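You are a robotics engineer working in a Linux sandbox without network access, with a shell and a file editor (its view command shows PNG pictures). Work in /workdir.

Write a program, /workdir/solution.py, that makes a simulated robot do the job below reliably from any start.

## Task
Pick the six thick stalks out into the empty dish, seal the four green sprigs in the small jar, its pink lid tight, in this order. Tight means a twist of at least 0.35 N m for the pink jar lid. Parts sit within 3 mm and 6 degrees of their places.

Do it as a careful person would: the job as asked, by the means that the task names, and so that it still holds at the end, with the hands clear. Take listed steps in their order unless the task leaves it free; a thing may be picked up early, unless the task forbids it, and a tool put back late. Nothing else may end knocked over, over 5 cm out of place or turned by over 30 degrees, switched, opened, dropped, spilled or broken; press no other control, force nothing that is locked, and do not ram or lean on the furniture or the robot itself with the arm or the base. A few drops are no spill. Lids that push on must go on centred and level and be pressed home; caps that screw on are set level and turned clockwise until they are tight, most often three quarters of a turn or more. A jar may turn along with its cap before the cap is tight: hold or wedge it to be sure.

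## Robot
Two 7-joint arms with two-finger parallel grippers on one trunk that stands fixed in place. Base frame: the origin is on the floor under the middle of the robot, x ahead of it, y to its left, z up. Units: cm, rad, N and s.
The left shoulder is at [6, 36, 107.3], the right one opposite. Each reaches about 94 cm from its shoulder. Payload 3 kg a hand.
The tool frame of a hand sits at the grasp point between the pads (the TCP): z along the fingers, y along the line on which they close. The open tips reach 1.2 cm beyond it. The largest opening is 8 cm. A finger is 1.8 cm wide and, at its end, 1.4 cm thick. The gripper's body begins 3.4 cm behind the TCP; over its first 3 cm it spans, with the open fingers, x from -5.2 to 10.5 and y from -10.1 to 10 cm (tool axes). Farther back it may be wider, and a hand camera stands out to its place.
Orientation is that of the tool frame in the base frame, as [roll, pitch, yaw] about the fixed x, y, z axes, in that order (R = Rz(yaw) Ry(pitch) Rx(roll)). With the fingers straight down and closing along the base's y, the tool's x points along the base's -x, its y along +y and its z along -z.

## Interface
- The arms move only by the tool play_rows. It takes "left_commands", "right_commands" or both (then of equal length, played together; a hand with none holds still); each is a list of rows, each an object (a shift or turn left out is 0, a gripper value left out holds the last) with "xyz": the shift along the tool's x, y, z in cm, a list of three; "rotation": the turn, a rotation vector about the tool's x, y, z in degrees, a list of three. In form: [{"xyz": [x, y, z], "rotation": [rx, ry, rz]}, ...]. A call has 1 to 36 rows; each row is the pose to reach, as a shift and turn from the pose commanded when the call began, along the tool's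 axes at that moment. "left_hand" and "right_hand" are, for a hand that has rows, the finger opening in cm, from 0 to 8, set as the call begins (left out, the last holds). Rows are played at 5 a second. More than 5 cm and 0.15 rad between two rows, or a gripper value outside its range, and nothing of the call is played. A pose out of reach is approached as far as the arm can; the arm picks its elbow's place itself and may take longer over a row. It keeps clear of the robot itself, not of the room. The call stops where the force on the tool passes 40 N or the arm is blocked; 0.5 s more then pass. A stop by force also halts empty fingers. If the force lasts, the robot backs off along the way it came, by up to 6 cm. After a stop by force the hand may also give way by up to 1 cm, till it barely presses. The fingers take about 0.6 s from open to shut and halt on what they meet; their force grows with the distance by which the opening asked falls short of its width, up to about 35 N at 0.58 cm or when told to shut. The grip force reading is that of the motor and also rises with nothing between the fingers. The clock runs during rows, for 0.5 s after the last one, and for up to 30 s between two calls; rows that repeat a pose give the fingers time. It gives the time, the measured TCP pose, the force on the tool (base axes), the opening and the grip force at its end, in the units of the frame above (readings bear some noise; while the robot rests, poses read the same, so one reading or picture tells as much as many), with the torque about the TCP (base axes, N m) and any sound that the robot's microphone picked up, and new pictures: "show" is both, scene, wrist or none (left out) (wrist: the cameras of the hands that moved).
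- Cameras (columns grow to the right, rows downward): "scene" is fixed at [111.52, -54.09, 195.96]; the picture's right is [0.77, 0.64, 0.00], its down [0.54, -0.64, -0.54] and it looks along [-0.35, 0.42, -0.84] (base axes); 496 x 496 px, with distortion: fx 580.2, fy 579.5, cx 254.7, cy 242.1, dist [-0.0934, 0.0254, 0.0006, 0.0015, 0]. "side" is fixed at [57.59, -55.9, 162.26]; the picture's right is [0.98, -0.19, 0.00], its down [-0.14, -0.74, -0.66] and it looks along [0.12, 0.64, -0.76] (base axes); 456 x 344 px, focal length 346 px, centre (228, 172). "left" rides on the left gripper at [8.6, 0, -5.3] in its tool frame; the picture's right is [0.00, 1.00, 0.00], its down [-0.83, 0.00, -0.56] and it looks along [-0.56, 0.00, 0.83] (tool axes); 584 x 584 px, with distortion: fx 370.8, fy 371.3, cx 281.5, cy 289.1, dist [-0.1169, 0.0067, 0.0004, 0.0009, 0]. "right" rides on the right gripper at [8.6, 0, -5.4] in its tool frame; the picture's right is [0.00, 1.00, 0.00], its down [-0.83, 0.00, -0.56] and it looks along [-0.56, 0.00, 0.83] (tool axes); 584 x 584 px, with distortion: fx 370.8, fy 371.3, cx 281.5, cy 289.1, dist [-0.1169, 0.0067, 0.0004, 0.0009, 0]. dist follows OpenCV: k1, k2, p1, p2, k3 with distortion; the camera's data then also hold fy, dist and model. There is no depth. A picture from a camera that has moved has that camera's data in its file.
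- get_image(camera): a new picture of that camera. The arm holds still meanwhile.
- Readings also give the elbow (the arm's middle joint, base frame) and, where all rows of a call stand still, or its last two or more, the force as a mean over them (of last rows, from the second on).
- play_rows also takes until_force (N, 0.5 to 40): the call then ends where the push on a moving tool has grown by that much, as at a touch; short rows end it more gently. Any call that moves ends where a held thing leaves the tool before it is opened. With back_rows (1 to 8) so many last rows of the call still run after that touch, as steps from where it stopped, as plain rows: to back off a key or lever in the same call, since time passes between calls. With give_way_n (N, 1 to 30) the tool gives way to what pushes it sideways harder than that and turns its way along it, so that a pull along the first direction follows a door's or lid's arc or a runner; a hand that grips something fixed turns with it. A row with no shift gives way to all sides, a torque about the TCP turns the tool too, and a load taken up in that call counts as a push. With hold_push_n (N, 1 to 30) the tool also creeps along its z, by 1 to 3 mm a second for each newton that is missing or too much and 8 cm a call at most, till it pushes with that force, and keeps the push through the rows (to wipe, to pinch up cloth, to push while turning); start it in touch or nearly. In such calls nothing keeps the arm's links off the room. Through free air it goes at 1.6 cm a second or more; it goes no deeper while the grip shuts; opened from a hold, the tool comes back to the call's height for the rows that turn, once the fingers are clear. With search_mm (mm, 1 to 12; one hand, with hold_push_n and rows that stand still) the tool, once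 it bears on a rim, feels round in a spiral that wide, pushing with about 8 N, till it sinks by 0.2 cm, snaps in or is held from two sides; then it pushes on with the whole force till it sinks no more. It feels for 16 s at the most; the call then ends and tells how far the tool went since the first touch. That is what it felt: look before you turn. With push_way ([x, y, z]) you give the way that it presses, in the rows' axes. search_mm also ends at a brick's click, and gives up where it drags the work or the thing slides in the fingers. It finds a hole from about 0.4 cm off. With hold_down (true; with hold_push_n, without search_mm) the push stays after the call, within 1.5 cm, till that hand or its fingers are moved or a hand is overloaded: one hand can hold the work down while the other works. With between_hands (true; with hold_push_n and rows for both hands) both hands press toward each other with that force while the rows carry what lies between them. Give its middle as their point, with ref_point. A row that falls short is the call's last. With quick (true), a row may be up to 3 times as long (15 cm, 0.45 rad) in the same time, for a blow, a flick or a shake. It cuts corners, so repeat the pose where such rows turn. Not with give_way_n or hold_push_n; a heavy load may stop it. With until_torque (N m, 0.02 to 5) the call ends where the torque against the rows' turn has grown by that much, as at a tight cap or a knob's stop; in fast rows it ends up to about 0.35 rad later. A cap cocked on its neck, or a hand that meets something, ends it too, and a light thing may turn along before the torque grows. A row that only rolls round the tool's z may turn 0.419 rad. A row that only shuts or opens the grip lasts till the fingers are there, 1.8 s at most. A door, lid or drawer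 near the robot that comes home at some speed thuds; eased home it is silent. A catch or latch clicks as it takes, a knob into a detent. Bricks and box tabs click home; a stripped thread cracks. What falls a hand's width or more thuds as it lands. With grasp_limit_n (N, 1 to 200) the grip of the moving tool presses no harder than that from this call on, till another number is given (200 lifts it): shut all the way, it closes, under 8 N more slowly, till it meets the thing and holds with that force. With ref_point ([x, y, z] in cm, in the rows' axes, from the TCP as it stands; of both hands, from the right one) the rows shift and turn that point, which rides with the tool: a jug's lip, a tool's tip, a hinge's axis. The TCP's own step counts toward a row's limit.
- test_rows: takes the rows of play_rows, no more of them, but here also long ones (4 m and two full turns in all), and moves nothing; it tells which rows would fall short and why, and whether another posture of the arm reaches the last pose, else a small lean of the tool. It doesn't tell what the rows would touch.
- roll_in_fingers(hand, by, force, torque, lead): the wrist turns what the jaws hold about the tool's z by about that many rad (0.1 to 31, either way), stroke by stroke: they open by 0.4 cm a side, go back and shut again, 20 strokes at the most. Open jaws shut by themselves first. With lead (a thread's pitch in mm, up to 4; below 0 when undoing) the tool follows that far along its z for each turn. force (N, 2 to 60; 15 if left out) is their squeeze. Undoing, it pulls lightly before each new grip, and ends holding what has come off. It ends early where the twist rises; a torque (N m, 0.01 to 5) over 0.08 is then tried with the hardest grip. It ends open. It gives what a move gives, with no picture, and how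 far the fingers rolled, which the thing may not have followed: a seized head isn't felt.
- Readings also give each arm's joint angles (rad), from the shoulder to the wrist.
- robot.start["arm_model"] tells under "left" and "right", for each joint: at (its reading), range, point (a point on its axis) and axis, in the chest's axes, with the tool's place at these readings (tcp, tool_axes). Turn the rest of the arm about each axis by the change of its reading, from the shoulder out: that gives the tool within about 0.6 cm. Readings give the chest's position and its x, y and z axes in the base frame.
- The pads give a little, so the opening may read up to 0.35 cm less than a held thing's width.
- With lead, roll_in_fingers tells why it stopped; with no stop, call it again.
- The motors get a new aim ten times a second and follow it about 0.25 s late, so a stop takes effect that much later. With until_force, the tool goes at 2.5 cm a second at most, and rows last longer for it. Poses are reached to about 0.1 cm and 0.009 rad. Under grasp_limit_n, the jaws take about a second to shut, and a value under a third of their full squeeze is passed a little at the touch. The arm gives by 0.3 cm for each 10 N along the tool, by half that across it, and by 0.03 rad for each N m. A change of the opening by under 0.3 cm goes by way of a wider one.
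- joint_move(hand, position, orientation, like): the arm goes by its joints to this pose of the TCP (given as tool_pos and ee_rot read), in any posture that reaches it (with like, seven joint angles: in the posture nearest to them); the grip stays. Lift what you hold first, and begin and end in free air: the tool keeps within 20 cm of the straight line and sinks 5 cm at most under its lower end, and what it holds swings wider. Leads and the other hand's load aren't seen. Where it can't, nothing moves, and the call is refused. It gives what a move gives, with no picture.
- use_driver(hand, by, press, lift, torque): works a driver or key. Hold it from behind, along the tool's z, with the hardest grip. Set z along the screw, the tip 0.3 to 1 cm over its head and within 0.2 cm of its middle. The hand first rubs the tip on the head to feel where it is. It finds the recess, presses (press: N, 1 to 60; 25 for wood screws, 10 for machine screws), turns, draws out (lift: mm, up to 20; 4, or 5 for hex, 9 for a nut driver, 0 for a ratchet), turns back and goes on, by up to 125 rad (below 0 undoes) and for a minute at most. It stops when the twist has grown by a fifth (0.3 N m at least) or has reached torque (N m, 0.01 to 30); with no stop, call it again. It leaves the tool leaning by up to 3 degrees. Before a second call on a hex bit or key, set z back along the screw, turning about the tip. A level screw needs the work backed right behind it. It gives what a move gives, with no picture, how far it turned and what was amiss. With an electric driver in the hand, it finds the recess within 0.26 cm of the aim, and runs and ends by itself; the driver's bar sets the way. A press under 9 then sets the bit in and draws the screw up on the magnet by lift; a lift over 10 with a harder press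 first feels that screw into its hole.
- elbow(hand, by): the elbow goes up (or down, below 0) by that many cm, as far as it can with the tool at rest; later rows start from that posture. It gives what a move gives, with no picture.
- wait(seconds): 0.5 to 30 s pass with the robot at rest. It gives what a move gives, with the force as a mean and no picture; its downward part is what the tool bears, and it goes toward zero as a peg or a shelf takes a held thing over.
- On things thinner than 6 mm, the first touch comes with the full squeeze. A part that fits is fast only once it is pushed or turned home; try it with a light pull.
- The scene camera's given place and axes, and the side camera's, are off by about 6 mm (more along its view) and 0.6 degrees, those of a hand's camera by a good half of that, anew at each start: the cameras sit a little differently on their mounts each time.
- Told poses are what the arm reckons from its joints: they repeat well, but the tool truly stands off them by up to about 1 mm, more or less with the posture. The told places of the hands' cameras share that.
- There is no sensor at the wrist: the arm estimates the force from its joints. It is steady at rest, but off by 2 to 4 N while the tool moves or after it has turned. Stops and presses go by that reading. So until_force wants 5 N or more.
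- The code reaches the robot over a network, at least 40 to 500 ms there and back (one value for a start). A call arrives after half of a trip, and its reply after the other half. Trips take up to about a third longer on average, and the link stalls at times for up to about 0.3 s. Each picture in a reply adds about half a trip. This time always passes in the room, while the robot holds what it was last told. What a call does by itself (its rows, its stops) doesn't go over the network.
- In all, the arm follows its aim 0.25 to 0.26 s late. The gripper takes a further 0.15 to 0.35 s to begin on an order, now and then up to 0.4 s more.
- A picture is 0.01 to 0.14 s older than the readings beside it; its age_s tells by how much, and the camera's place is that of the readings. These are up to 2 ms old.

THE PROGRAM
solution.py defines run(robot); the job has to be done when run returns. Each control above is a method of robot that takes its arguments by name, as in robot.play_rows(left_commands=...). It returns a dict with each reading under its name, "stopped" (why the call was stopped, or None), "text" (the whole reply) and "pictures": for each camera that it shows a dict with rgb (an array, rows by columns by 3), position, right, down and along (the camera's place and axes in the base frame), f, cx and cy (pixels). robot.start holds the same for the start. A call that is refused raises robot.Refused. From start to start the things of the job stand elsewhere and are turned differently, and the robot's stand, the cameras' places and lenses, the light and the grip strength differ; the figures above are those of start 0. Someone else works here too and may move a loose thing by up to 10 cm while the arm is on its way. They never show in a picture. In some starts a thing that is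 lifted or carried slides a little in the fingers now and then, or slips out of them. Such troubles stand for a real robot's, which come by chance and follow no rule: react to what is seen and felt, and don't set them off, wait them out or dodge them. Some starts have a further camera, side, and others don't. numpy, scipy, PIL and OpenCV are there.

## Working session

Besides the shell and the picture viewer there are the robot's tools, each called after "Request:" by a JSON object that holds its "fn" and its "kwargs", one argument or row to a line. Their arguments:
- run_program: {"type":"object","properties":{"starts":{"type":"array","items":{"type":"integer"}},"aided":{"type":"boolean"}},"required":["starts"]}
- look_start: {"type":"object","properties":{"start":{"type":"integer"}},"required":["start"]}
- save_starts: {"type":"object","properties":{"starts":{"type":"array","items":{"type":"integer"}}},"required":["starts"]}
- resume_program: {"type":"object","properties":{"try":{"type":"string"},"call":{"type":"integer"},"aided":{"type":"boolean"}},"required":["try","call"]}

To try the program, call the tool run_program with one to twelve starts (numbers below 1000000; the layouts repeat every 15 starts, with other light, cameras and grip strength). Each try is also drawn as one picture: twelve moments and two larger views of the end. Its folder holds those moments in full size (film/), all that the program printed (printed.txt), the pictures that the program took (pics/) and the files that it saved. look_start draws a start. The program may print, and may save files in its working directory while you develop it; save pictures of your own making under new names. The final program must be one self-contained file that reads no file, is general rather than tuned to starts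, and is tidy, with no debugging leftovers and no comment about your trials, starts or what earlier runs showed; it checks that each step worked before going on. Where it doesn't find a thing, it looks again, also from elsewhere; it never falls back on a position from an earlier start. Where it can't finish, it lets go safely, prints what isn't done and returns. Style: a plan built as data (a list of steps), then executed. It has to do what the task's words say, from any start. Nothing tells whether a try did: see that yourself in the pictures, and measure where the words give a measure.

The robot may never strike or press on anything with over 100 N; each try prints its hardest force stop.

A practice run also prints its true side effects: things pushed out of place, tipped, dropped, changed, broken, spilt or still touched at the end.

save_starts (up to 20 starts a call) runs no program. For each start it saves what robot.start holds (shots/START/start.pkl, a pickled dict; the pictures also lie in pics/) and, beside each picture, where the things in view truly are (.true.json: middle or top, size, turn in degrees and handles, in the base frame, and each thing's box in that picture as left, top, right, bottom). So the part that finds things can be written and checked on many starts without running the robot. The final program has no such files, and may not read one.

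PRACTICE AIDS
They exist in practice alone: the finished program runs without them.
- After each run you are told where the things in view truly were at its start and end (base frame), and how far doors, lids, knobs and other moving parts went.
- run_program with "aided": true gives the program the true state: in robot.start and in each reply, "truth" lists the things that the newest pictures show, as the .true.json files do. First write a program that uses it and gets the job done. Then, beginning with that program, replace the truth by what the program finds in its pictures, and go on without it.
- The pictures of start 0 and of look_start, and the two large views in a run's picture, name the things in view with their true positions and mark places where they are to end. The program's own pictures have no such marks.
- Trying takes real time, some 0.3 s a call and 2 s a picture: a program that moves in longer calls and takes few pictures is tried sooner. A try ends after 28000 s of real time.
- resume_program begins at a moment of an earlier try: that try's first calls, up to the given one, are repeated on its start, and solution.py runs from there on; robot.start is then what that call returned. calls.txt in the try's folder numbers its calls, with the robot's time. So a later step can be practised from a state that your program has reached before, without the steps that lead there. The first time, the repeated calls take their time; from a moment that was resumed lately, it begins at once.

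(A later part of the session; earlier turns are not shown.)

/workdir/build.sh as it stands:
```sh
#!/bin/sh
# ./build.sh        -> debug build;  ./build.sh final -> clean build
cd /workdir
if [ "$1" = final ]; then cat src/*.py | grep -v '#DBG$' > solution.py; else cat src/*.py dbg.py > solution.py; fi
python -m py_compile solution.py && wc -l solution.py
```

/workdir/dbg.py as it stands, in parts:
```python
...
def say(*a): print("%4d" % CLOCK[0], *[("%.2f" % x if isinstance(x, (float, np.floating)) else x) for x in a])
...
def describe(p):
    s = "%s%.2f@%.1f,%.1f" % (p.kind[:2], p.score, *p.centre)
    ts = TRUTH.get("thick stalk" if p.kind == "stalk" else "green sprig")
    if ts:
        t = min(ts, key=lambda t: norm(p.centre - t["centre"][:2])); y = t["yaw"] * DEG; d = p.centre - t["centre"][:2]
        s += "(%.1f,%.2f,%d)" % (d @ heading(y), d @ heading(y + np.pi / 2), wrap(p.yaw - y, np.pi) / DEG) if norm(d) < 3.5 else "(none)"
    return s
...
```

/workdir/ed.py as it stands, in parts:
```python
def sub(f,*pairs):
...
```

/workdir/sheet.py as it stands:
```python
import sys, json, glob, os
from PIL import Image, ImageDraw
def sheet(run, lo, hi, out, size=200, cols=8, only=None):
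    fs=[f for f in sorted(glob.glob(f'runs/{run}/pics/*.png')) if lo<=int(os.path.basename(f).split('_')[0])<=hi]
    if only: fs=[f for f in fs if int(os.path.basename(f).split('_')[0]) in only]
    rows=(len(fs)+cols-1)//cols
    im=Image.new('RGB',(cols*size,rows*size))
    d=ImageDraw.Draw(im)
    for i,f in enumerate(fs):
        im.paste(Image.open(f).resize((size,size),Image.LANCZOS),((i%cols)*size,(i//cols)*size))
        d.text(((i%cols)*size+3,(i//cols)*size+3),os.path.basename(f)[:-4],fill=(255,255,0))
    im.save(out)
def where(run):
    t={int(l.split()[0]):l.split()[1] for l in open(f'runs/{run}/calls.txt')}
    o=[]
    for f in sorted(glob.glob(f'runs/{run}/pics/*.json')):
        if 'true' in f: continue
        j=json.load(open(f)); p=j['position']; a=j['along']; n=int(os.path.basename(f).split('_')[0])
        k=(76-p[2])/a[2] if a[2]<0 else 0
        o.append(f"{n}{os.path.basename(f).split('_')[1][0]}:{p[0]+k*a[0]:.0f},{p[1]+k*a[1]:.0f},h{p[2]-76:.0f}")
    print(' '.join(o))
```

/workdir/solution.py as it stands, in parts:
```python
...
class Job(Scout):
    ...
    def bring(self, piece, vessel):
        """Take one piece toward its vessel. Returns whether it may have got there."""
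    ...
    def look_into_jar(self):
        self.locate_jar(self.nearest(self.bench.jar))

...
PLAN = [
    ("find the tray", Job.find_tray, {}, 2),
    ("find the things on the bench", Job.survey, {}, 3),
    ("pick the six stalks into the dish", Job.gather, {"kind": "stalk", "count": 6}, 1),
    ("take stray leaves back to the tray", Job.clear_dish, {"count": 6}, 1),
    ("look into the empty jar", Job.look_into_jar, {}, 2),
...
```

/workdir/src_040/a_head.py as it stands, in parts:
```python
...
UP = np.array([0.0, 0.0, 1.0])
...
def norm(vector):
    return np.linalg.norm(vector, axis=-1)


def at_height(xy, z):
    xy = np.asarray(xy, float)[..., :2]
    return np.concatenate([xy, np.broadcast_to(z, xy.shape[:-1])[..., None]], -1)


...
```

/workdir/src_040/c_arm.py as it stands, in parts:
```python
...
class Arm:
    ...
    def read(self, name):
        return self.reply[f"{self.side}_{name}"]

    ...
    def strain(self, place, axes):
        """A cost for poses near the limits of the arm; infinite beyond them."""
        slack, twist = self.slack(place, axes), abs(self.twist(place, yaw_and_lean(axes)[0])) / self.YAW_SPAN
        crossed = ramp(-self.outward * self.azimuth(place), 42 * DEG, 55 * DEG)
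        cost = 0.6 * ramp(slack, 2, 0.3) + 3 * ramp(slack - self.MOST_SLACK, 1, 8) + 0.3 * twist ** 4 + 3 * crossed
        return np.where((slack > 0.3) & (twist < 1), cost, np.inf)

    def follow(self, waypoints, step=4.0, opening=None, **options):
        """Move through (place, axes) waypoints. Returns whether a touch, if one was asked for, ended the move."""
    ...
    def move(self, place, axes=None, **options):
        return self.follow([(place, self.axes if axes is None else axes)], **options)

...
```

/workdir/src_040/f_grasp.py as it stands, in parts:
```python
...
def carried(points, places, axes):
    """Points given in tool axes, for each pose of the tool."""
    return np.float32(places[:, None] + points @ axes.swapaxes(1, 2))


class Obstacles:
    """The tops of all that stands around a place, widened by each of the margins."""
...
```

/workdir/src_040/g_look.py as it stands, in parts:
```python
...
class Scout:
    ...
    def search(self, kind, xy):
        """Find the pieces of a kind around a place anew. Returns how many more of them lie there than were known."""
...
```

View /workdir/v.png

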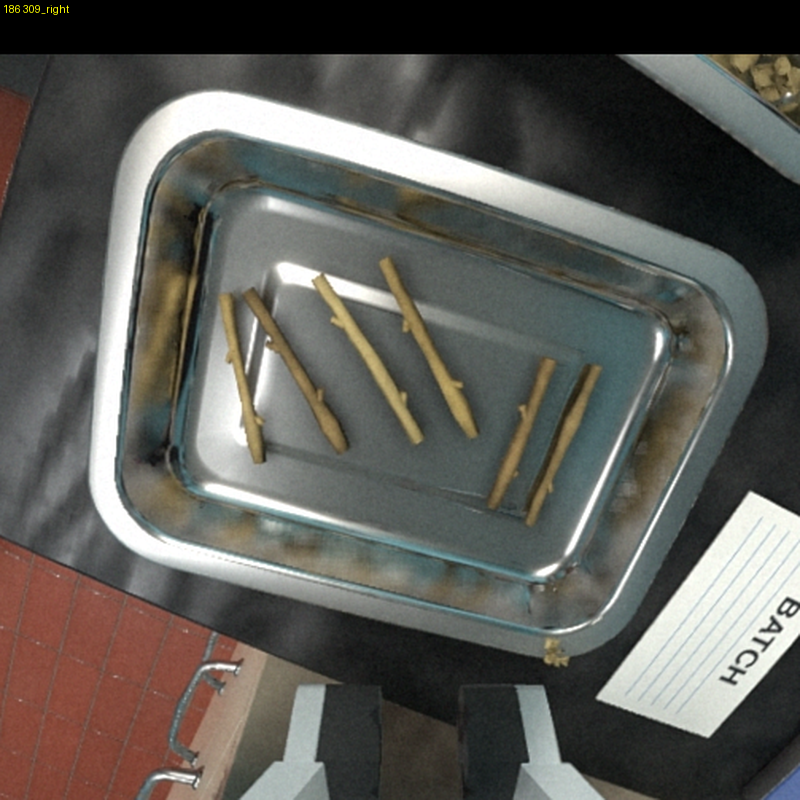

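```bash
cd /workdir && python - <<'EOF'
from ed import sub
sub('h',
'''        arm.move(arm.place + UP * 5, step=1)
        return grasp

''','''        self.lift(grasp)
        return grasp

    def lift(self, grasp):
        """Lift a piece just over the tray's rim, and bring it in from the table's edge as far as the way is free."""
        tray, arm = self.bench.tray, grasp.arm
        inward = max((tray.centre - arm.place[:2]) @ tray.axes[0] - 4, 0) * tray.axes[0]
        way = arm.place + np.linspace(5 * UP, at_height(inward, 5.5), 25)
        axes = np.broadcast_to(arm.axes, (len(way), 3, 3))
        cost = Obstacles(self.bench, way.mean(0), half=22).cost(way, axes, arm.width, carried(grasp.load, way, axes))
        free = np.cumprod((cost < 0.5) & (arm.strain(way, axes) < np.inf)).sum()
        say("  inward", norm(inward), free) #DBG
        arm.follow([(way[0], arm.axes), (way[max(free - 1, 0)], arm.axes)], step=1.25)

''',
'''            say("SETBACK", why) #DBG
''','''            say("SETBACK", why) #DBG
            print(f"Looking again for a {piece.kind}: {why}.")
''',
'''            if np.median(felt) > twist or felt[-1] > 1.5 * twist:
''','''            if np.median(felt) > twist or felt[-1] > 1.5 * twist:
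                print(f"The lid holds against a twist of {felt[-1]:.2f} N m.")
''')
EOF
sed -n 135,175p src/f_grasp.py; sed -n 28,89p src/a_head.py; grep -n "class Grid" -A32 src/*.py | cut -d- -f3- | head -60; grep -n "def walls" -B2 -A8 src/d_find.py; cat dbg.py | head -70
```

```text
        axes, pitch, roll = tilted(piece.yaw / DEG + skew + np.array([0, 180]),
                                   [p for p in range(-30, 31, 6) if abs(p) < steepest],
                                   np.arange(-2, 3) * (2.5 if stalk and skew < 90 else 1 if stalk else 8))
        pads = pad @ axes.swapaxes(1, 2)
        biting = abs(pads[..., 2] - pads[..., 2].min(1, keepdims=True) - 0.4 * piece.width) < 0.12
        spot = piece.centre + shift * heading(piece.yaw)
        middle = spot + aside * heading(piece.yaw + np.pi / 2) * ramp(abs(pitch), 18, 6)[:, None]
        places = at_height(middle - (pads[..., :2] * biting[..., None]).sum(1) / biting.sum(1)[:, None],
                           piece.floor - (gripper_points(opening) @ axes[:, 2].T).min(0))
        yaw = piece.yaw + swivel * DEG
        load = replace(piece, centre=spot - shift * heading(yaw), yaw=yaw).spine
        sole = np.array(list(itertools.product((-1.1, 0, 1.1), np.linspace(-1, 1, 14) * (opening / 2 + 1.4), [1.2])))
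        raised = (opening + 2.8) * np.sin(abs(roll) * DEG) / piece.width
        cost = (cost + 0.7 * (pitch / min(steepest, 24)) ** 2 + np.where(raised < 1.05, 2 * raised ** 2, np.inf)
                + 3 * piece.litter(carried(sole, places, axes)).mean(1)
                + obstacles.cost(places + 0.05 * UP, axes, opening, load if swivel else None))
        for arm in arms:
            grasp = best_pose([arm], places, axes, opening, cost + handicap(arm))
            found.append(replace(grasp, load=(load - grasp.place) @ grasp.axes))
            found[-1].dbg = "%s sh%.1f/%.1f sk%d lean%s w%.1f c%.1f" % (arm.side[0], shift, aside, skew, np.round(grasp.axes[2, :2] / DEG), opening, grasp.cost) #DBG
    best = min(found, key=lambda grasp: grasp.cost)
    between = at_height(Grid((0, 0), (0.9, best.opening / 2 + 0.2), 0.1).xy, 1.0)
    best.litter = piece.litter(best.place + between @ best.axes.T).mean()
    tip = best.place[2] + 1.2 * best.axes[2, 2] + abs(best.axes[2, 1]) * piece.width / 2 - piece.floor
    best.lift = max(0.06 - tip, -0.05) if stalk else max((0.62 if piece.floor > bench.table else 0.2) - tip, 0.08)
    return best


def presses(piece, way):
    """Poses of the shut fingertips on top of a piece that is to go this way: (places, axes, opening, cost, run-up)."""
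    axes, pitch, _ = tilted(piece.yaw / DEG + np.array([90, 270]), range(-15, 16, 3), [0])
    leaning = np.where(axes[:, :2, 2] @ way > 0.6 * abs(pitch) * DEG - 0.01, (pitch / 12) ** 2, np.inf)
    alongs = (-1.7, 0, 1.7) if piece.kind == "stalk" else (0,)
    for along, aside in itertools.product(alongs, (0, -0.4, 0.4, -0.75, 0.75)):
        spot = at_height(piece.centre + along * heading(piece.yaw), piece.floor + piece.width / 2)
        yield spot - axes @ (aside, 0, 1.2 + piece.width / 2), axes, 0, abs(along) / 4 + 2 * aside ** 2 + leaning, 0


def rakes(piece, way):
    """The same for the parted fingertips on the floor behind the piece."""
    if piece.kind == "stalk" and abs(way @ heading(piece.yaw)) > 0.75:
LONGEST_SLIDE, FARTHEST_SLID = 6.6, {"tray": 6.6, "dish": 4.4}

# Edges of a finger as its camera sees them, in tool axes, with y counted from the pad.
FINGER_EDGES = [[(0.98, 0.25, 0.92), (0.98, 1.37, 0.92), (0.98, 1.37, -0.44), (0.97, 2.21, -1.6)],
                [(0.98, 0.86, 0.82), (0.98, 0.86, -0.47), (0.97, 1.36, -1.6)],
                [(0.98, 0.86, -0.47), (-0.98, 0.86, -0.47), (-0.97, 1.36, -1.6)]]
# The outline of one face of a finger, in the same terms.
FINGER_PROFILE = [(0.92, 0, 1.2), (0.92, 1.4, 1.2), (0.95, 1.4, -0.3),
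                  (1.1, 2.45, -2.5), (1.1, 2.65, -3.4), (1.1, 0, -3.4)]
# Outlines of the gripper's body across the tool's z: (least x, greatest x, half of y, z).
BODY_SECTIONS = [(-2.0, 2.0, 10.1, -3.4), (-2.5, 2.5, 10.1, -4.6), (-5.2, 10.5, 2.1, -4.6), (-3.1, 3.1, 10.3, -6.5),
                 (-5.2, 10.5, 2.1, -8.2), (-3.1, 3.1, 10.3, -10.0), (-5.0, 5.0, 5.0, -11.0)]


class Failed(Exception):
    """A step could not be done."""


# ---------------------------------------------------------------- geometry

def turn(vector):
    return Rotation.from_rotvec(vector).as_matrix()


def heading(angle):
    return np.stack([np.cos(angle), np.sin(angle)], -1)


def bearing(vector):
    return np.arctan2(vector[..., 1], vector[..., 0])


def wrap(angle, period=2 * np.pi):
    return (angle + period / 2) % period - period / 2


def norm(vector):
    return np.linalg.norm(vector, axis=-1)


def at_height(xy, z):
    xy = np.asarray(xy, float)[..., :2]
    return np.concatenate([xy, np.broadcast_to(z, xy.shape[:-1])[..., None]], -1)


def attitude(yaw, lean=(0.0, 0.0)):
    """Tool axes: fingers down, turned by yaw, then tipped so that they point toward lean."""
    return turn([lean[1], -lean[0], 0.0]) @ turn(UP * yaw) @ FINGERS_DOWN


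def yaw_and_lean(axes):
    yaw = np.arctan2(-axes[..., 1, 0] - axes[..., 0, 1], axes[..., 1, 1] - axes[..., 0, 0])
    return yaw, axes[..., :2, 2] / np.sinc(np.arccos(np.clip(-axes[..., 2:, 2], -1, 1)) / np.pi)


def climb(score, start, step):
    """The nearest maximum of score, and its value."""
    start = np.asarray(start, float)
    corners = start + np.vstack([np.zeros(len(start)), np.eye(len(start)) * step])
    best = minimize(lambda x: -score(x), start, method="Nelder-Mead",
                    options={"initial_simplex": corners, "xatol": 0.003, "fatol": 1.0})
    return best.x, -best.fun
src/b_view.py:112:class Grid:
    """A level patch of square cells; rows run along its first axis, columns along its second."""

    def __init__(self, centre, half, cell, yaw=0.0):
        self.centre, self.cell = np.array(centre[:2], float), cell
        self.axes = np.array([heading(yaw), heading(yaw + np.pi / 2)])
        self.middle = np.round(np.broadcast_to(half, 2) / cell).astype(int)
        self.shape = tuple(2 * self.middle + 1)
        rows, columns = (np.arange(-n, n + 1)[:, None] * cell * axis for n, axis in zip(self.middle, self.axes))
        self.xy = self.centre + rows[:, None] + columns

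    def index(self, xy):
        return (np.asarray(xy)[..., :2] - self.centre) @ self.axes.T / self.cell + self.middle

    def cells(self, xy):
        index = np.clip(np.round(self.index(xy)).astype(int), 0, np.array(self.shape) - 1)
        return index[..., 0], index[..., 1]


def fuse(layers, prior=0.0):
    """The weighted mean of (values, weight) layers, and their total weight."""
    total = weights = 0
    for values, weight in layers:
        total, weights = total + values * weight, weights + np.float32(weight)
    return total / (weights + prior + 1e-6), weights


def crossing(view_a, rays_a, view_b, rays_b):
    """Where pairs of rays come closest, and by what angle they miss each other."""
    (eye_a, axes_a), (eye_b, axes_b) = view_a.pose(), view_b.pose()
    a, b, base = rays_a @ axes_a.T, rays_b @ axes_b.T, eye_b - eye_a
    normal = np.cross(a, b)
    size = np.maximum(norm(normal), 1e-6)
40-        return self.centre + (spine + PAN_CORNER * normals) @ self.axes, normals @ self.axes
41-
42:    def walls(self, xy):
43-        """The height of the flange and the sloping wall; zero off them."""
44-        return np.interp(-self.outside(xy), [0, PAN_FLANGE, PAN_WALL], [self.top, self.top, self.table], 0, 0)
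45-
46-    def shows(self, points, eye):
47-        """Whether points are not hidden by the pan from this eye."""
48-        at_rim = self.outside(points + (eye - points) * (self.top - points[..., 2:]) / (eye[2] - points[..., 2:]))
49-        return np.where(self.outside(points) < -2, at_rim < -PAN_FLANGE, at_rim > 0.1) | (points[..., 2] > self.top)
50-

import pickle, time, sys, traceback
np.set_printoptions(precision=2, suppress=True, linewidth=200)
LOG = dict(pics=[], sight=[]); TRUTH = {}; CLOCK = [0]; VIEWS = {}; SEEN = set()
def say(*a): print("%4d" % CLOCK[0], *[("%.2f" % x if isinstance(x, (float, np.floating)) else x) for x in a])
def key_of(t): return t["name"]
def note_truth(r):
    for t in r.get("truth") or []:
        ts = TRUTH.setdefault(t["name"], [])
        ts[:] = [o for o in ts if t["name"] in ("thick stalk", "green sprig") and norm(np.subtract(o["centre"], t["centre"])) > 1.5] + [t]
def note_reply(arm):
    r = arm.reply; CLOCK[0] = r["clock"]
    st = r["stopped"]
    LOG.setdefault("q", []).append((CLOCK[0], arm.side, arm.measured()[0], arm.read("joint angles"), float(arm.slack(arm.place, arm.axes)), arm.read("ft_force"), arm.width, sys._getframe(2).f_code.co_name, sys._getframe(3).f_code.co_name))
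    if st and "as much as was asked" not in st: say("STOP", arm.side, st, arm.place, arm.width)
    for l in r["text"].split("\n"):
        if any(w in l for w in ("reach", "sound", "heard", "thud", "crack")): say("TEXT", arm.side, l[:200], sys._getframe(3).f_code.co_name, sys._getframe(4).f_code.co_name)
def note_picture(arm, r):
    note_truth(r); f = sys._getframe(2); tags = []
    while f and f.f_code.co_name != "run": tags.append(f.f_code.co_name); f = f.f_back
    p = r["pictures"][arm.side]; VIEWS[tuple(p["position"])] = len(LOG["pics"])
    LOG["pics"].append(dict(tags=tags, cam=arm.side, pic={k: v for k, v in p.items() if k != "rgb"}, pose=arm.measured(), width=arm.width, truth=r.get("truth"), known=pickle.loads(pickle.dumps(TRUTH)), clock=CLOCK[0], surveys=JOB[0].surveys,
        pans=JOB[0].bench and [(p.centre, p.yaw, p.size, p.table) for p in JOB[0].bench.pans], jar=JOB[0].bench and JOB[0].bench.jar))
def note_sighting(piece, views):
    LOG["sight"].append(dict(piece=(piece.kind, piece.centre, piece.yaw, piece.floor, piece.score, piece.length), views=[VIEWS[tuple(v.told_place)] for v in views]))
def error(name, xy):
    return xy is not None and name in TRUTH and "err %s" % (xy - TRUTH[name][-1]["centre"][:2])
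def describe(p):
    s = "%s%.2f@%.1f,%.1f" % (p.kind[:2], p.score, *p.centre)
    ts = TRUTH.get("thick stalk" if p.kind == "stalk" else "green sprig")
    if ts:
        t = min(ts, key=lambda t: norm(p.centre - t["centre"][:2])); y = t["yaw"] * DEG; d = p.centre - t["centre"][:2]
        s += "(%.1f,%.2f,%d)" % (d @ heading(y), d @ heading(y + np.pi / 2), wrap(p.yaw - y, np.pi) / DEG) if norm(d) < 3.5 else "(none)"
    return s
JOB = []
_init = Job.__init__
def _new(self, robot): _init(self, robot); JOB.append(self)
Job.__init__ = _new
_run = run
def run(robot):
    import io, contextlib
    note_truth(robot.start); t0 = time.time(); out = io.StringIO()
    with contextlib.redirect_stdout(out):
        try: _run(robot)
        except Exception: traceback.print_exc(file=out)
    LOG["cams"] = {a.side: (a.camera.mount, a.camera.cast) for a in JOB[0].arms}
    pickle.dump(LOG, open("meta.pkl", "wb")); text = out.getvalue(); open("log.txt", "w").write(text)
    lines = text.strip().split("\n")
    print("\n".join([l[:110] for l in lines[:-1] if "SETBACK" in l or "Could not" in l][:8] + lines[-1:]), "| real %ds cpu %ds pics %d" % (time.time() - t0, time.process_time(), len(LOG["pics"])))
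```

```bash
cd /workdir && ./build.sh && cat >> solution.py <<'EOF'
def near_ones(job):
    job.look_into_jar()
    for p in [p for p in job.bench.pieces if p.score > 0.5 and (p.centre - job.bench.tray.centre) @ job.bench.tray.axes[0] < -8][:3] + [p for p in job.bench.pieces if p.score > 0.5 and (p.centre - job.bench.tray.centre) @ job.bench.tray.axes[0] > 0][:1]:
        say("PIECE", describe(p))
        say("->", job.bring(p, job.bench.dish.centre if p.kind == "stalk" else job.bench.jar))
PLAN[2:] = [("near ones", near_ones, {}, 1)]
EOF
```

```text
2028 solution.py
```

Request:
{"fn": "run_program", "kwargs": {
  "starts": [193,187],
  "aided": true
}}

```text
start 193: the program ran to its end; ended at 462 s after 172 calls; force stops 0; side effects: none; picture: runs/041_start193/film.png
truly, at the start (base frame, cm): empty steel dish middle [69.0, -22.2, 77.5], turned -88.0 degrees; thick stalk middle [82.6, 14.8, 76.3], turned -114.0 degrees; thick stalk middle [58.1, 27.2, 76.3], turned 124.0 degrees; thick stalk middle [71.2, -5.6, 76.6], turned 161.0 degrees; thick stalk middle [55.1, -10.3, 76.3], turned -90.0 degrees; thick stalk middle [54.1, 7.1, 76.3], turned 72.0 degrees; thick stalk middle [73.3, 8.0, 76.6], turned -123.0 degrees; sample jar middle [76.1, 43.3, 80.4], turned -87.0 degrees; green sprig middle [70.9, 14.9, 77.2], turned -19.0 degrees; green sprig middle [61.8, -1.0, 77.2], turned -61.0 degrees; green sprig middle [82.2, 6.3, 76.9], turned -73.0 degrees; green sprig middle [65.7, 5.9, 77.2], turned 5.0 degrees; pink jar lid middle [67.8, 31.1, 76.8], turned -63.0 degrees; teapot lid middle [81.0, -58.3, 101.4], turned -80.0 degrees; picking tray middle [67.5, 6.0, 78.2], turned 0.0 degrees; teapot middle [81.0, -58.0, 95.7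], turned -80.0 degrees
truly, at the end (base frame, cm): empty steel dish middle [69.4, -22.0, 77.5], turned -88.0 degrees; thick stalk middle [96.8, 8.8, 76.3], turned -50.0 degrees; thick stalk middle [69.5, -5.7, 76.6], turned 161.0 degrees; thick stalk middle [72.1, -22.9, 76.6], turned 26.0 degrees; thick stalk middle [65.2, -22.3, 76.6], turned 92.0 degrees; thick stalk middle [71.5, 8.0, 76.6], turned -122.0 degrees; sample jar middle [76.1, 43.3, 80.4], turned -87.0 degrees; green sprig middle [69.0, 14.9, 77.2], turned -18.0 degrees; green sprig middle [60.0, -1.2, 77.2], turned -61.0 degrees; green sprig middle [82.2, 6.3, 76.9], turned -73.0 degrees; green sprig middle [63.8, 5.5, 77.2], turned -7.0 degrees; pink jar lid middle [67.8, 31.1, 76.8], turned -63.0 degrees; open packing jar middle [92.5, 18.5, 81.2], turned -75.0 degrees; picking tray middle [65.6, 5.9, 78.2], turned 1.0 degrees; small screw lid middle [86.0, 26.0, 76.7], turned -90.0 degrees; teapot lid middle [81.0, -58.3, 101.4], turned -80.0 degrees
 158 SETBACK the load slipped out of the fingers
 448 SETBACK the load slipped out of the fingers
Done. | real 759s cpu 53s pics 55

start 187: the program ran to its end; ended at 437 s after 171 calls; force stops 0; side effects: none; picture: runs/041_start187/film.png
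truly, at the start (base frame, cm): empty steel dish middle [69.0, -26.7, 77.5], turned -91.0 degrees; thick stalk middle [63.4, -2.7, 76.6], turned -98.0 degrees; thick stalk middle [75.7, -14.8, 76.3], turned -161.0 degrees; thick stalk middle [81.9, 16.9, 76.3], turned 149.0 degrees; thick stalk middle [82.8, 1.1, 76.3], turned -72.0 degrees; thick stalk middle [66.3, 41.2, 76.3], turned -61.0 degrees; thick stalk middle [60.3, 3.0, 76.6], turned 97.0 degrees; sample jar middle [74.6, 29.7, 80.4], turned 154.0 degrees; green sprig middle [59.0, 31.0, 76.9], turned -115.0 degrees; green sprig middle [55.0, 9.3, 76.9], turned -100.0 degrees; green sprig middle [58.3, 23.7, 76.9], turned 14.0 degrees; green sprig middle [70.2, 6.7, 77.2], turned -16.0 degrees; pink jar lid middle [66.3, 27.6, 76.8], turned -83.0 degrees; picking tray middle [67.5, 6.0, 78.2], turned 0.0 degrees; small screw lid middle [86.0, 26.0, 76.7], turned -90.0 degrees
truly, at the end (base frame, cm): empty steel dish middle [69.0, -26.7, 77.5], turned -91.0 degrees; thick stalk middle [58.8, -3.0, 76.6], turned -100.0 degrees; thick stalk middle [75.7, -14.8, 76.3], turned -161.0 degrees; thick stalk middle [62.7, 0.4, 76.6], turned 89.0 degrees; thick stalk middle [66.9, -22.6, 76.6], turned -3.0 degrees; thick stalk middle [66.3, 41.2, 76.3], turned -61.0 degrees; thick stalk middle [55.4, 2.8, 76.6], turned 98.0 degrees; sample jar middle [74.6, 29.7, 80.4], turned 154.0 degrees; green sprig middle [74.6, 30.6, 78.5], turned -79.0 degrees; green sprig middle [76.1, 29.6, 77.4], turned -93.0 degrees; green sprig middle [73.4, 29.6, 77.4], turned -60.0 degrees; green sprig middle [65.6, 6.4, 77.2], turned -17.0 degrees; pink jar lid middle [66.3, 27.6, 76.8], turned -83.0 degrees; batch card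 middle [88.5, -25.0, 76.1], turned -87.0 degrees; teapot lid middle [81.0, -58.3, 101.4], turned -80.0 degrees; teapot middle [81.0, -58.0, 95.7], turned -80.0 degrees
truly, parts that move: kettle switch turns from 0 (shut) to 14 (open) degrees: 0 at the start, 0 to 0 on the way, 0 at the end
Done. | real 683s cpu 65s pics 54
```

```bash
cd /workdir && cut -c1-190 runs/041_start193/log.txt | tail -n +5; grep -h "inward\|PIECE" runs/041_start187/log.txt; python -c "
from sheet import *
where('041_start193')" | cut -c400-
```

```text
  87 st0.99@55.2,-10.5(0.2,0.11,0) st0.99@54.2,7.0(-0.1,-0.14,0) st0.95@82.6,14.8(-0.0,-0.02,0) st0.89@58.2,27.2(-0.1,-0.13,-1) st0.73@73.3,8.0(0.0,-0.01,0) st0.36@71.3,-5.5(-0.0,-0.13,3) st
  87 big jar [92.59 18.37] 0.45
 117 jar [76.12 43.33] 0.41 err [0.02 0.03]
 117 PIECE st0.99@55.2,-10.5(0.2,0.11,0)
 131    tray [67.62  6.01] 0.27 0.84
 131    dish [ 69.2  -22.11] -88.08 0.90
 131   sight st0.99@55.1,-10.4(0.1,0.05,0)
 131   plan r sh-1.6/0.0 sk0 lean[0. 0.] w1.6 c0.4
 141   sight st0.99@55.1,-10.5(0.2,0.04,-3)
 149   touch -0.06
 153   width 0.54 litter 0.01
 153   inward 8.56 25
 158 STOP right stopped in row 9 (right hand): the held thing left the tool; the commanded pose is now the measured one [ 67.83 -18.1   95.59] 0.20
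 158 TEXT right heard: thud go look
 158 SETBACK the load slipped out of the fingers
Looking again for a stalk: the load slipped out of the fingers.
 171 search [ 67.83 -18.1 ] 0 
 171 -> True
 171 PIECE st0.99@54.2,7.0(-0.1,-0.14,0)
 188    tray [67.64  5.93] 0.07 0.81
 188   sight st0.99@54.1,7.0(-0.1,-0.08,0)
 188   plan r sh-2.4/0.0 sk0 lean[-18.  -5.] w1.1 c3.3
 188 remedy [2.2 0. ] [0. 0.] False [0. 0.] 0.93
 188 slide tray [2.2 0. ] 0.08
 214    tray [69.88  5.97] 0.49 0.94
 214   sight st0.99@54.1,7.0(-0.1,-0.08,0)
 214   plan r sh0.0/0.0 sk0 lean[0. 0.] w1.6 c0.2
 233   sight st1.00@54.2,7.1(-0.0,-0.08,0)
 241   touch -0.05
 244   width 0.56 litter 0.01
 244   inward 11.72 25
 252    dish [ 69.6  -21.45] -90.26 0.16
 267   refound (array([ 63.25, -24.3 ]), np.float64(-87.35295662476932), np.float64(0.7360663485278155))
 267   lay [ 58.86 -24.5   78.24] [0. 0.] 0.18
 284 -> True
 284 PIECE st0.89@58.2,27.2(-0.1,-0.13,-1)
 286    dish [ 63.19 -24.32] -87.15 0.80
 286 slide dish [-0.08  1.83] 0.00
 298    dish [ 63.13 -22.37] -86.85 0.82
 298 slide dish [6.09 0.28] 0.01
 323    tray [70.01  5.96] 0.36 0.80
 323 slide tray [-2.02 -0.02] 0.05
 342    tray [68.    5.94] 0.56 0.86
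 342   sight st0.92@58.2,27.2(-0.1,-0.07,-1)
 342   plan l sh0.0/0.0 sk0 lean[0. 0.] w1.6 c0.4
 352   sight st0.82@58.3,27.0(-0.3,-0.07,1)
 360   touch -0.02
 363   width 0.56 litter 0.01
 363   inward 5.57 25
 371    dish [ 69.51 -22.03] -87.49 0.85
 371   lay [ 64.97 -21.    78.64] [-8.  6.] 1.58
 383 -> True
 383 PIECE st0.95@82.6,14.8(-0.0,-0.02,0)
 393    tray [67.83  5.96] 0.86 0.82
 393   sight st0.96@82.6,14.8(-0.0,0.04,0)
 393   plan l sh0.0/0.0 sk-30 lean[0. 0.] w2.9 c2.3
 393 remedy [-2.17 -0.03] [0. 0.] False [0. 0.] 2.00
 393 slide tray [-2.17 -0.03] 0.05
 424    tray [65.66  5.85] 0.89 0.89
 424   sight st0.96@82.6,14.8(-0.0,0.04,0)
 424   plan l sh-2.4/0.0 sk0 lean[0. 0.] w1.6 c1.3
 434   sight st0.95@82.6,14.8(-0.0,-0.02,0)
 441   touch -0.04
 445   width 0.54 litter 0.04
 445   inward 0.00 25
 448 STOP left stopped in row 6 (left hand): the held thing left the tool; the commanded pose is now the measured one [80.5  10.41 90.36] 0.20
 448 TEXT left heard: thud go look
 448 SETBACK the load slipped out of the fingers
Looking again for a stalk: the load slipped out of the fingers.
 461 search [80.5  10.41] 0 st0.85@71.6,8.0(-0.1,0.07,0) st0.08@73.0,5.8(2.2,0.57,50) st0.06@72.1,7.5(0.1,0.76,-16)
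 461 -> False
Done.
 115 PIECE sp0.89@54.9,9.3(0.0,-0.11,0)
 160   inward 0.00 25
 228   inward 12.77 25
 241 PIECE sp0.89@58.2,23.5(-0.1,-0.14,-2)
 270   inward 9.59 25
 282 PIECE sp0.86@59.0,30.9(0.1,0.08,7)
 329   inward 4.18 25
 339 PIECE st0.99@82.7,1.1(0.0,-0.08,0)
 418   inward 0.00 25
h23 75r:60,-12,h21 78r:50,-9,h21 82r:55,-13,h11 93r:62,-18,h25 96r:70,-13,h25 98r:71,-23,h25 102l:59,8,h21 105l:49,6,h21 111l:59,8,h21 114l:49,6,h21 119r:54,6,h11 127r:71,-16,h28 130r:60,-22,h38 132r:74,-15,h38 134r:74,-30,h38 141r:63,-18,h28 147r:63,-16,h28 154l:78,11,h39 160l:62,30,h21 162l:54,24,h21 166l:58,28,h11 174l:75,-30,h25 180l:88,17,h20 183l:78,12,h21 189l:88,17,h20 191l:78,12,h21 194l:82,14,h11 204l:75,11,h25 206l:83,5,h25 209l:83,15,h25
```

```bash
cd /workdir && cat > t41.py <<'EOF'
import glob,re
import numpy as np
for f in sorted(glob.glob('runs/*/log.txt')+[x for x in glob.glob('runs/*/printed.txt') if not glob.glob(x.replace('printed','log'))]):
    L=open(f).read().split('\n')
    for i,l in enumerate(L):
        if 'left the tool' in l and 'STOP' in l:
            m=re.search(r'\[\s*([-\d.]+)\s+([-\d.]+)\s+([-\d.]+)\s*\]\s*([\d.]+)?',l)
            if not m: continue
            w=[x for x in L[:i] if ' width ' in x]
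            pl=[x for x in L[:i] if ' plan ' in x]
            s=[x for x in L[i:i+8] if ' search ' in x]
            th=[x for x in L[i:i+3] if 'TEXT' in x]
            pc=[x for x in L[:i] if ' sight ' in x]
            print(f.split('/')[1], l.split()[0], 'from', pc and re.search(r'(s[tp])[\d.]+@([-\d.]+,[-\d.]+)',pc[-1]).groups(), pl and pl[-1].split()[3], 'w', w and w[-1].split()[2], 'at', m.groups(), th and ' '.join(th[0].split()[-2:]), '|', s and re.sub(r'\([^)]*\)','',s[0].split(']')[1])[:44])
EOF
python t41.py | tr -d "'"
```

```text
016_start46 163 from (st, 68.9,-11.3) sh-0.8/0.0 w 0.52 at (68.84, -11.44, 87.6, 0.00) [] | []
016_start46 219 from (st, 81.4,35.8) sh0.0/0.0 w 0.55 at (70.51, -0.72, 93.72, 0.00) go look | []
018_start68 156 from (st, 80.4,-5.3) sh2.4/0.0 w 0.53 at (60.98, -26.66, 81.09, 0.00) lower lay |  0 
022_start78 187 from (st, 54.4,5.2) sh0.0/0.0 w 0.53 at (57.49, -3.5, 92.91, 0.00) [] |  2 st1.00@55.3,-2.9 st0.44@67.8,0.4 st0.19@6
022_start78 652 from (st, 73.2,13.2) sh2.4/0.0 w 0.53 at (72.5, 15.21, 90.12, 0.00) [] |  1 st0.72@72.0,11.9 st0.35@72.9,20.7 st0.26@
022_start86 386 from (st, 66.3,5.0) sh-2.4/0.0 w 0.56 at (68.42, 3.61, 90.28, 0.00) [] |  1 st0.81@74.9,11.1 st0.72@66.4,15.0 st0.65@
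022_start86 563 from (st, 66.2,15.0) sh-1.6/0.0 w 0.60 at (67.37, 16.09, 89.98, 0.00) go look | []
022_start87 518 from (st, 71.0,-3.4) sh0.8/0.0 w 0.60 at (72.83, -10.68, 94.95, 0.16) go look |  1 st0.78@72.4,-5.0 st0.08@72.4,-5.6
022_start89 255 from (st, 81.9,16.3) sh-0.8/0.0 w 0.60 at (64.4, -19.17, 94.93, 0.00) go lay |  0 
024_start100 921 from (sp, 73.5,17.3) sh0.0/0.0 w 2.25 at (78.2, 16., 91.81, 1.08) go look |  1 sp0.89@78.7,15.0
024_start104 236 from (st, 83.0,15.5) sh-2.4/0.0 w 0.60 at (81.43, 13.12, 89.46, 0.00) [] |  1 st0.98@82.1,6.9 st0.98@83.8,15.5 st0.08@7
024_start90 443 from (st, 67.4,13.5) sh0.0/0.0 w 0.56 at (67.57, 13.43, 78.27, 0.00) [] |  1 st0.83@74.2,12.0 st0.72@67.2,13.9 st0.26@
024_start95 321 from (st, 79.4,28.5) sh0.0/0.0 w 0.53 at (67.06, -19.43, 94.06, 0.00) go lay |  0 
024_start97 537 from (st, 62.7,3.0) sh-2.4/0.0 w 0.59 at (71.27, -25.37, 97.28, 0.00) go look |  0 
027_start107 359 from (st, 51.1,26.1) sh0.0/0.0 w 0.57 at (70.59, 18.94, 91.85, 0.00) go lay |  0 
027_start107 615 from (st, 45.4,45.0) sh2.4/0.0 w 0.54 at (43.86, 46.71, 77.7, 0.00) [] |  0 st0.11@45.5,50.0 st0.06@50.4,47.2 st0.06@
027_start109 795 from (sp, 82.6,15.1) sh0.0/0.0 w 2.41 at (66.48, 36.69, 92.92, 1.42) go look |  0 
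027_start110 167 from (st, 54.7,12.8) sh-0.8/0.0 w 0.61 at (59.91, -6., 93.76, 0.08) [] |  0 st0.70@65.8,1.0 st0.15@70.9,-4.8 st0.13@6
027_start110 541 from (st, 68.9,-1.0) sh0.8/0.0 w 0.61 at (73.54, -22.49, 79.83, 0.00) [] |  0 
027_start111 368 from (st, 83.2,11.6) sh0.8/0.0 w 0.58 at (79.15, 4.43, 91.46, 0.00) go look |  2 st0.96@84.4,3.5 st0.52@72.4,-4.5 st0.16@7
027_start111 526 from (st, 72.3,-4.6) sh2.4/0.0 w 0.54 at (72.22, -14.8, 95.8, 0.10) go look |  0 st0.06@64.6,-5.3
027_start112 508 from (st, 63.7,-2.6) sh-2.4/0.0 w 0.49 at (64.2, -0.3, 82.66, 0.11) [] |  1 st0.68@64.3,-3.9 st0.20@64.8,-3.9 st0.08@
027_start115 666 from (st, 86.3,12.8) sh-0.8/0.0 w 0.56 at (87.2, 13.55, 78.13, 0.00) [] |  1 st0.97@86.3,13.1
029_start120 529 from (st, 68.8,5.0) sh0.0/0.0 w 0.60 at (75.67, 3.05, 91.7, 0.21) go look |  1 st0.86@73.8,11.7 st0.79@67.3,-2.2 st0.45@
029_start124 292 from (st, 54.4,5.6) sh0.0/0.0 w 0.53 at (61.42, -6.66, 93.22, 0.27) go look |  0 st0.12@73.7,-5.2 st0.10@73.6,-5.6
029_start127 150 from (st, 66.3,40.9) sh0.0/0.0 w 0.56 at (65.05, 2.26, 93.44, 0.28) go look |  1 st0.89@67.2,-3.4 st0.81@60.2,2.9 st0.43@6
029_start127 1302 from (sp, 72.6,3.0) sh0.0/0.0 w 2.01 at (72.82, 3.05, 89.78, 1.16) go look |  0 
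029_start129 977 from (sp, 81.9,7.0) sh0.0/0.0 w 2.44 at (74.45, 19.12, 92.01, 1.65) go look |  1 sp0.91@79.0,22.1
035_start135 651 from (st, 67.7,-2.0) sh0.8/0.0 w 0.53 at (69.25, 6.5, 90.45, 0.31) go lay |  1 st0.83@68.9,5.0 st0.75@74.4,11.9 st0.37@7
035_start141 299 from (st, 69.4,-0.8) sh-1.6/0.0 w 0.55 at (67.43, 1.93, 91.47, 0.25) go look |  1 st0.69@70.0,4.8 st0.34@72.4,-4.5 st0.14@7
035_start143 312 from (st, 61.8,-2.5) sh-0.8/0.0 w 0.52 at (66.81, 5.45, 95.75, 0.24) go look |  1 st0.63@75.2,1.9 st0.60@58.6,12.0 st0.41@6
035_start145 360 from (st, 77.2,15.8) sh-1.6/0.0 w 0.52 at (76.97, 14.33, 82.64, 0.16) [] |  1 st0.91@77.0,15.8 st0.83@86.8,13.0 st0.60@
036_start147 204 from (st, 54.8,-5.0) sh0.0/0.0 w 0.58 at (69.77, -22.02, 97.03, 0.18) [] |  0 
036_start147 373 from (st, 54.1,5.3) sh-0.8/0.0 w 0.58 at (70.93, -22.14, 97.06, 0.32) [] |  0 
036_start147 433 from (st, 53.5,23.1) sh0.0/0.0 w 0.58 at (53.58, 23.57, 87.33, 0.32) [] |  1 st0.90@53.5,23.5
036_start147 590 from (st, 53.5,23.3) sh0.0/0.0 w 0.58 at (57.71, 7.53, 92.02, 0.29) [] |  1 st0.89@57.4,7.2 st0.75@67.1,0.2 st0.23@67
036_start147 654 from (st, 57.6,7.5) sh-2.4/0.0 w 0.58 at (63.18, -7.55, 93.09, 0.29) [] |  1 st0.74@67.0,0.4 st0.53@65.6,-4.4 st0.21@6
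036_start148 277 from (st, 55.1,-10.3) sh0.0/0.0 w 0.53 at (65.73, -17.52, 95.43, 0.29) [] |  0 
036_start148 362 from (st, 58.4,27.1) sh0.0/0.0 w 0.55 at (63.24, -5.31, 94.59, 0.19) [] |  2 st0.53@71.2,-5.5 st0.49@65.8,-3.8 st0.38@
036_start148 450 from (st, 73.6,7.9) sh-2.4/0.0 w 0.55 at (67.57, 3.11, 91.5, 0.19) [] |  1 st0.80@70.1,3.8 st0.54@66.1,-3.8 st0.54@7
036_start148 528 from (st, 70.0,3.7) sh2.4/0.0 w 0.60 at (68.25, 1.79, 93.1, 0.19) [] |  1 st0.68@63.5,-1.1 st0.57@71.3,-5.6 st0.49@
036_start148 612 from (st, 63.1,-0.5) sh-2.4/0.0 w 0.53 at (66.21, 3.8, 94.04, 0.36) [] |  0 st0.95@64.0,4.5 st0.51@66.1,-3.6 st0.35@7
036_start148 1271 from (sp, 64.1,0.5) sh0.0/0.0 w 1.92 at (64.73, 1.11, 90.42, 1.56) go look |  0 sp0.86@66.6,5.7
036_start149 224 from (st, 78.3,27.8) sh-1.6/0.0 w 0.55 at (75.78, 22.56, 90.95, 0.19) [] |  1 st0.98@82.0,16.4 st0.80@76.2,21.0
036_start149 284 from (st, 66.1,38.3) sh0.0/0.0 w 0.60 at (65.78, 25.95, 91.53, 0.22) [] |  1 st0.86@65.7,25.9 st0.07@64.3,14.0 st0.78@
036_start149 340 from (st, 65.6,25.9) sh0.8/0.0 w 0.60 at (65.61, 19.29, 91.09, 0.19) [] |  1 st0.72@64.9,16.8 st0.21@65.1,17.6 st0.09@
036_start149 402 from (st, 66.2,4.8) sh-2.4/0.0 w 0.55 at (68.13, 3.47, 89.99, 0.24) [] |  1 st0.85@66.3,4.7 st0.07@65.6,13.2
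036_start149 463 from (st, 76.2,21.0) sh1.6/0.0 w 0.55 at (69.37, 7.71, 91.32, 0.29) [] |  1 st0.90@66.3,4.7 st0.69@73.9,8.9 st0.51@64
036_start149 1317 from (sp, 76.8,42.1) sh0.0/0.0 w 1.90 at (74.15, 45.64, 91.02, 1.61) [] |  1 sp0.92@74.3,45.6
036_start150 333 from (st, 78.1,-12.1) sh0.0/0.0 w 0.55 at (77.74, -20.36, 94.96, 0.20) [] |  0 
036_start150 508 from (st, 69.4,3.7) sh2.4/0.0 w 0.58 at (69.05, 3.91, 90.78, 0.20) [] |  2 st0.83@73.9,12.1 st0.66@67.1,-0.9 st0.60@
036_start150 1054 from (st, 70.4,-2.0) sh2.4/0.0 w 0.61 at (73.62, 0.5, 93.41, 0.24) [] |  1 st1.00@69.1,1.0 st0.86@70.0,4.0 st0.57@73
036_start150 1128 from (st, 73.4,5.8) sh0.8/0.0 w 0.54 at (71.56, 6.82, 95.77, 0.34) [] |  1 st1.00@69.2,1.0 st0.88@75.1,6.7 st0.81@69
036_start150 1195 from (st, 75.2,6.5) sh0.0/0.0 w 0.55 at (73.84, 6.67, 92.01, 0.29) [] |  1 st1.00@69.2,1.1 st0.81@69.9,3.9 st0.73@72
036_start150 1697 from (sp, 69.2,40.3) sh0.0/0.0 w 1.91 at (69.25, 40.33, 86.28, 1.60) [] |  1 sp0.91@69.2,40.4
036_start152 143 from (st, 69.9,36.5) sh0.0/0.0 w 0.59 at (71.04, 20.11, 97.08, 0.33) [] |  0 
036_start152 239 from (st, 33.3,44.0) sh-2.4/0.0 w 0.53 at (57.61, 31.2, 93.59, 0.26) [] |  0 st0.95@51.0,26.2 st0.71@61.4,42.7 st0.20@
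036_start152 308 from (st, 51.0,26.2) sh0.0/0.0 w 0.56 at (74.02, 20.33, 97.04, 0.30) [] |  0 
036_start152 463 from (st, 59.6,40.8) sh1.6/0.0 w 0.56 at (54.97, 43.34, 91.12, 0.26) [] |  2 st0.77@54.5,39.6 st0.46@53.9,33.5 st0.37@
036_start152 517 from (st, 54.5,39.7) sh2.4/0.0 w 0.53 at (55.03, 42.04, 90.18, 0.30) [] |  1 st0.72@46.1,41.2 st0.54@53.7,33.5 st0.23@
036_start152 1211 from (sp, 43.1,33.7) sh0.0/0.0 w 1.91 at (42.95, 48.17, 91.4, 1.58) [] |  2 sp0.86@48.5,42.3 sp0.85@51.8,55.1 sp0.52@
036_start152 1490 from (sp, 40.2,50.6) sh-0.5/0.0 w 2.57 at (40.4, 50.34, 79.98, 1.82) [] |  1 sp0.91@39.8,50.7
036_start154 284 from (st, 54.3,5.4) sh1.6/0.0 w 0.52 at (56.42, -0.17, 91.28, 0.31) [] |  1 st0.80@58.7,0.3 st0.08@64.4,8.5 st0.06@64
036_start154 348 from (st, 56.3,25.7) sh0.8/0.0 w 0.60 at (62.55, -9.14, 95.14, 0.39) [] |  0 st0.12@61.1,-6.4 st0.09@69.0,-7.3 st0.07@
036_start154 448 from (st, 68.8,15.6) sh0.0/0.0 w 0.47 at (68.83, 15.52, 87.54, 0.35) [] |  2 st0.85@69.0,15.4 st0.64@69.7,5.9 st0.21@6
036_start154 609 from (st, 65.8,-10.6) sh0.0/0.0 w 0.54 at (66.9, -1.32, 91.33, 0.41) [] |  0 st0.64@69.5,-6.0 st0.55@73.1,-3.1 st0.25@
036_start154 781 from (st, 68.6,0.0) sh-1.6/0.0 w 0.59 at (68.23, 2.62, 91.29, 0.20) [] |  1 st0.87@67.7,1.0 st0.46@73.3,-3.5 st0.14@7
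036_start154 2073 from (sp, 82.6,15.0) sh0.0/0.0 w 3.04 at (75.19, 26.7, 91.29, 1.54) [] |  1 sp0.88@65.5,22.4
036_start157 178 from (st, 66.3,41.0) sh0.0/0.0 w 0.57 at (66.03, 36.26, 90.4, 0.21) [] |  1 st0.99@65.2,36.0
036_start157 357 from (st, 62.8,2.9) sh-2.4/0.0 w 0.59 at (64.92, 4.16, 90.89, 0.19) [] |  2 st0.82@63.3,2.6 st0.48@63.5,-2.8 st0.15@6
036_start157 434 from (st, 75.8,-14.9) sh1.6/0.0 w 0.57 at (69.99, -25.87, 95.37, 0.29) [] |  0 
036_start157 631 from (sp, 55.0,9.4) sh0.0/0.0 w 1.97 at (64.66, 6.6, 93.77, 1.66) [] |  0 st0.21@82.9,0.8 st0.18@78.7,-2.9 st0.06@7
036_start157 884 from (st, 82.1,16.7) sh0.0/0.0 w 0.59 at (80.12, 12.48, 90.63, 0.21) [] |  2 st0.99@82.8,1.1 st0.99@81.5,18.4
036_start157 1372 from (st, 63.6,3.4) sh-2.4/0.0 w 0.59 at (62.79, 1.89, 90.34, 0.19) [] |  1 st0.80@65.0,3.0 st0.09@71.0,2.4 st0.08@65
036_start160 196 from (st, 59.1,7.1) sh0.0/0.0 w 0.53 at (63.17, 1.56, 91.84, 0.20) [] |  3 st0.99@60.0,1.1 st0.63@67.2,8.3 st0.45@66
036_start160 267 from (st, 60.3,1.4) sh0.0/0.0 w 0.54 at (60.2, 1.02, 86.02, 0.20) [] |  0 st1.00@60.2,1.1 st0.60@67.2,8.5 st0.38@66
036_start160 347 from (st, 78.0,38.3) sh-0.8/0.0 w 0.59 at (76.84, 26.02, 91.39, 0.19) [] |  0 st0.85@77.4,15.9 st0.68@73.5,18.9 st0.38@
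036_start160 465 from (st, 73.6,19.2) sh-0.8/0.0 w 0.59 at (72.8, 19.04, 89.83, 0.27) [] |  2 st0.74@74.2,18.6 st0.53@72.9,19.3 st0.15@
036_start160 515 from (st, 74.2,18.7) sh1.6/0.0 w 0.56 at (71.94, 15.59, 95.37, 0.27) [] |  1 st0.88@72.9,19.3 st0.77@64.7,8.3 st0.71@7
036_start160 1060 from (sp, 72.9,7.8) sh0.0/0.0 w 1.87 at (72.76, 9.83, 90.48, 1.56) [] |  1 sp0.89@77.0,7.2
037_start161 318 from (st, 66.4,4.6) sh-2.4/0.0 w 0.57 at (64.63, -28.58, 90.69, 0.29) go lay |  0 
037_start163 231 from (st, 54.1,7.1) sh0.0/0.0 w 0.56 at (64.51, -22.3, 87.87, 0.20) lower lay |  0 
037_start163 827 from (st, 71.2,-2.9) sh1.6/0.0 w 0.59 at (69.83, -11.71, 95.41, 0.20) go look |  1 st0.98@68.4,-12.5 st0.06@73.1,-0.2
037_start167 230 from (st, 70.2,36.8) sh0.0/0.0 w 0.61 at (73.97, 23.46, 82.84, 0.35) lower lay |  0 
037_start168 260 from (st, 55.1,43.9) sh0.0/0.0 w 0.57 at (55.01, 43.85, 82.26, 0.40) [] |  1 st1.00@54.8,44.0
038_start166 209 from (st, 69.1,-11.2) sh0.0/0.0 w 0.49 at (69.22, -20.63, 95.26, 0.18) [] |  0 
039_start177 853 from (sp, 71.9,14.8) sh0.0/0.0 w 1.98 at (72.14, 14.9, 83.13, 1.65) [] |  1 sp0.91@82.1,16.4 sp0.90@71.6,14.1 sp0.85@
039_start180 589 from (st, 66.7,-2.0) sh0.8/0.0 w 0.53 at (71.2, 5.31, 95.63, 0.16) go look |  1 st0.78@73.5,11.6 st0.78@71.3,3.5 st0.39@7
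039_start182 729 from (st, 57.5,40.7) sh0.0/0.0 w 0.54 at (54.71, 47.4, 96.56, 0.20) go look |  1 st0.81@54.6,46.6 st0.30@43.0,44.2 st0.26@
041_start193 158 from (st, 55.1,-10.5) sh-1.6/0.0 w 0.54 at (67.83, -18.1, 95.59, 0.20) go look |  0 
041_start193 448 from (st, 82.6,14.8) sh-2.4/0.0 w 0.54 at (80.5, 10.41, 90.36, 0.20) go look |  0 st0.85@71.6,8.0 st0.08@73.0,5.8 st0.06@72
```

```bash
cd /workdir && python -c "
from sheet import *
sheet('041_start193',189,209,'v.png',size=500,cols=3)"
```

```text
(no output)
```

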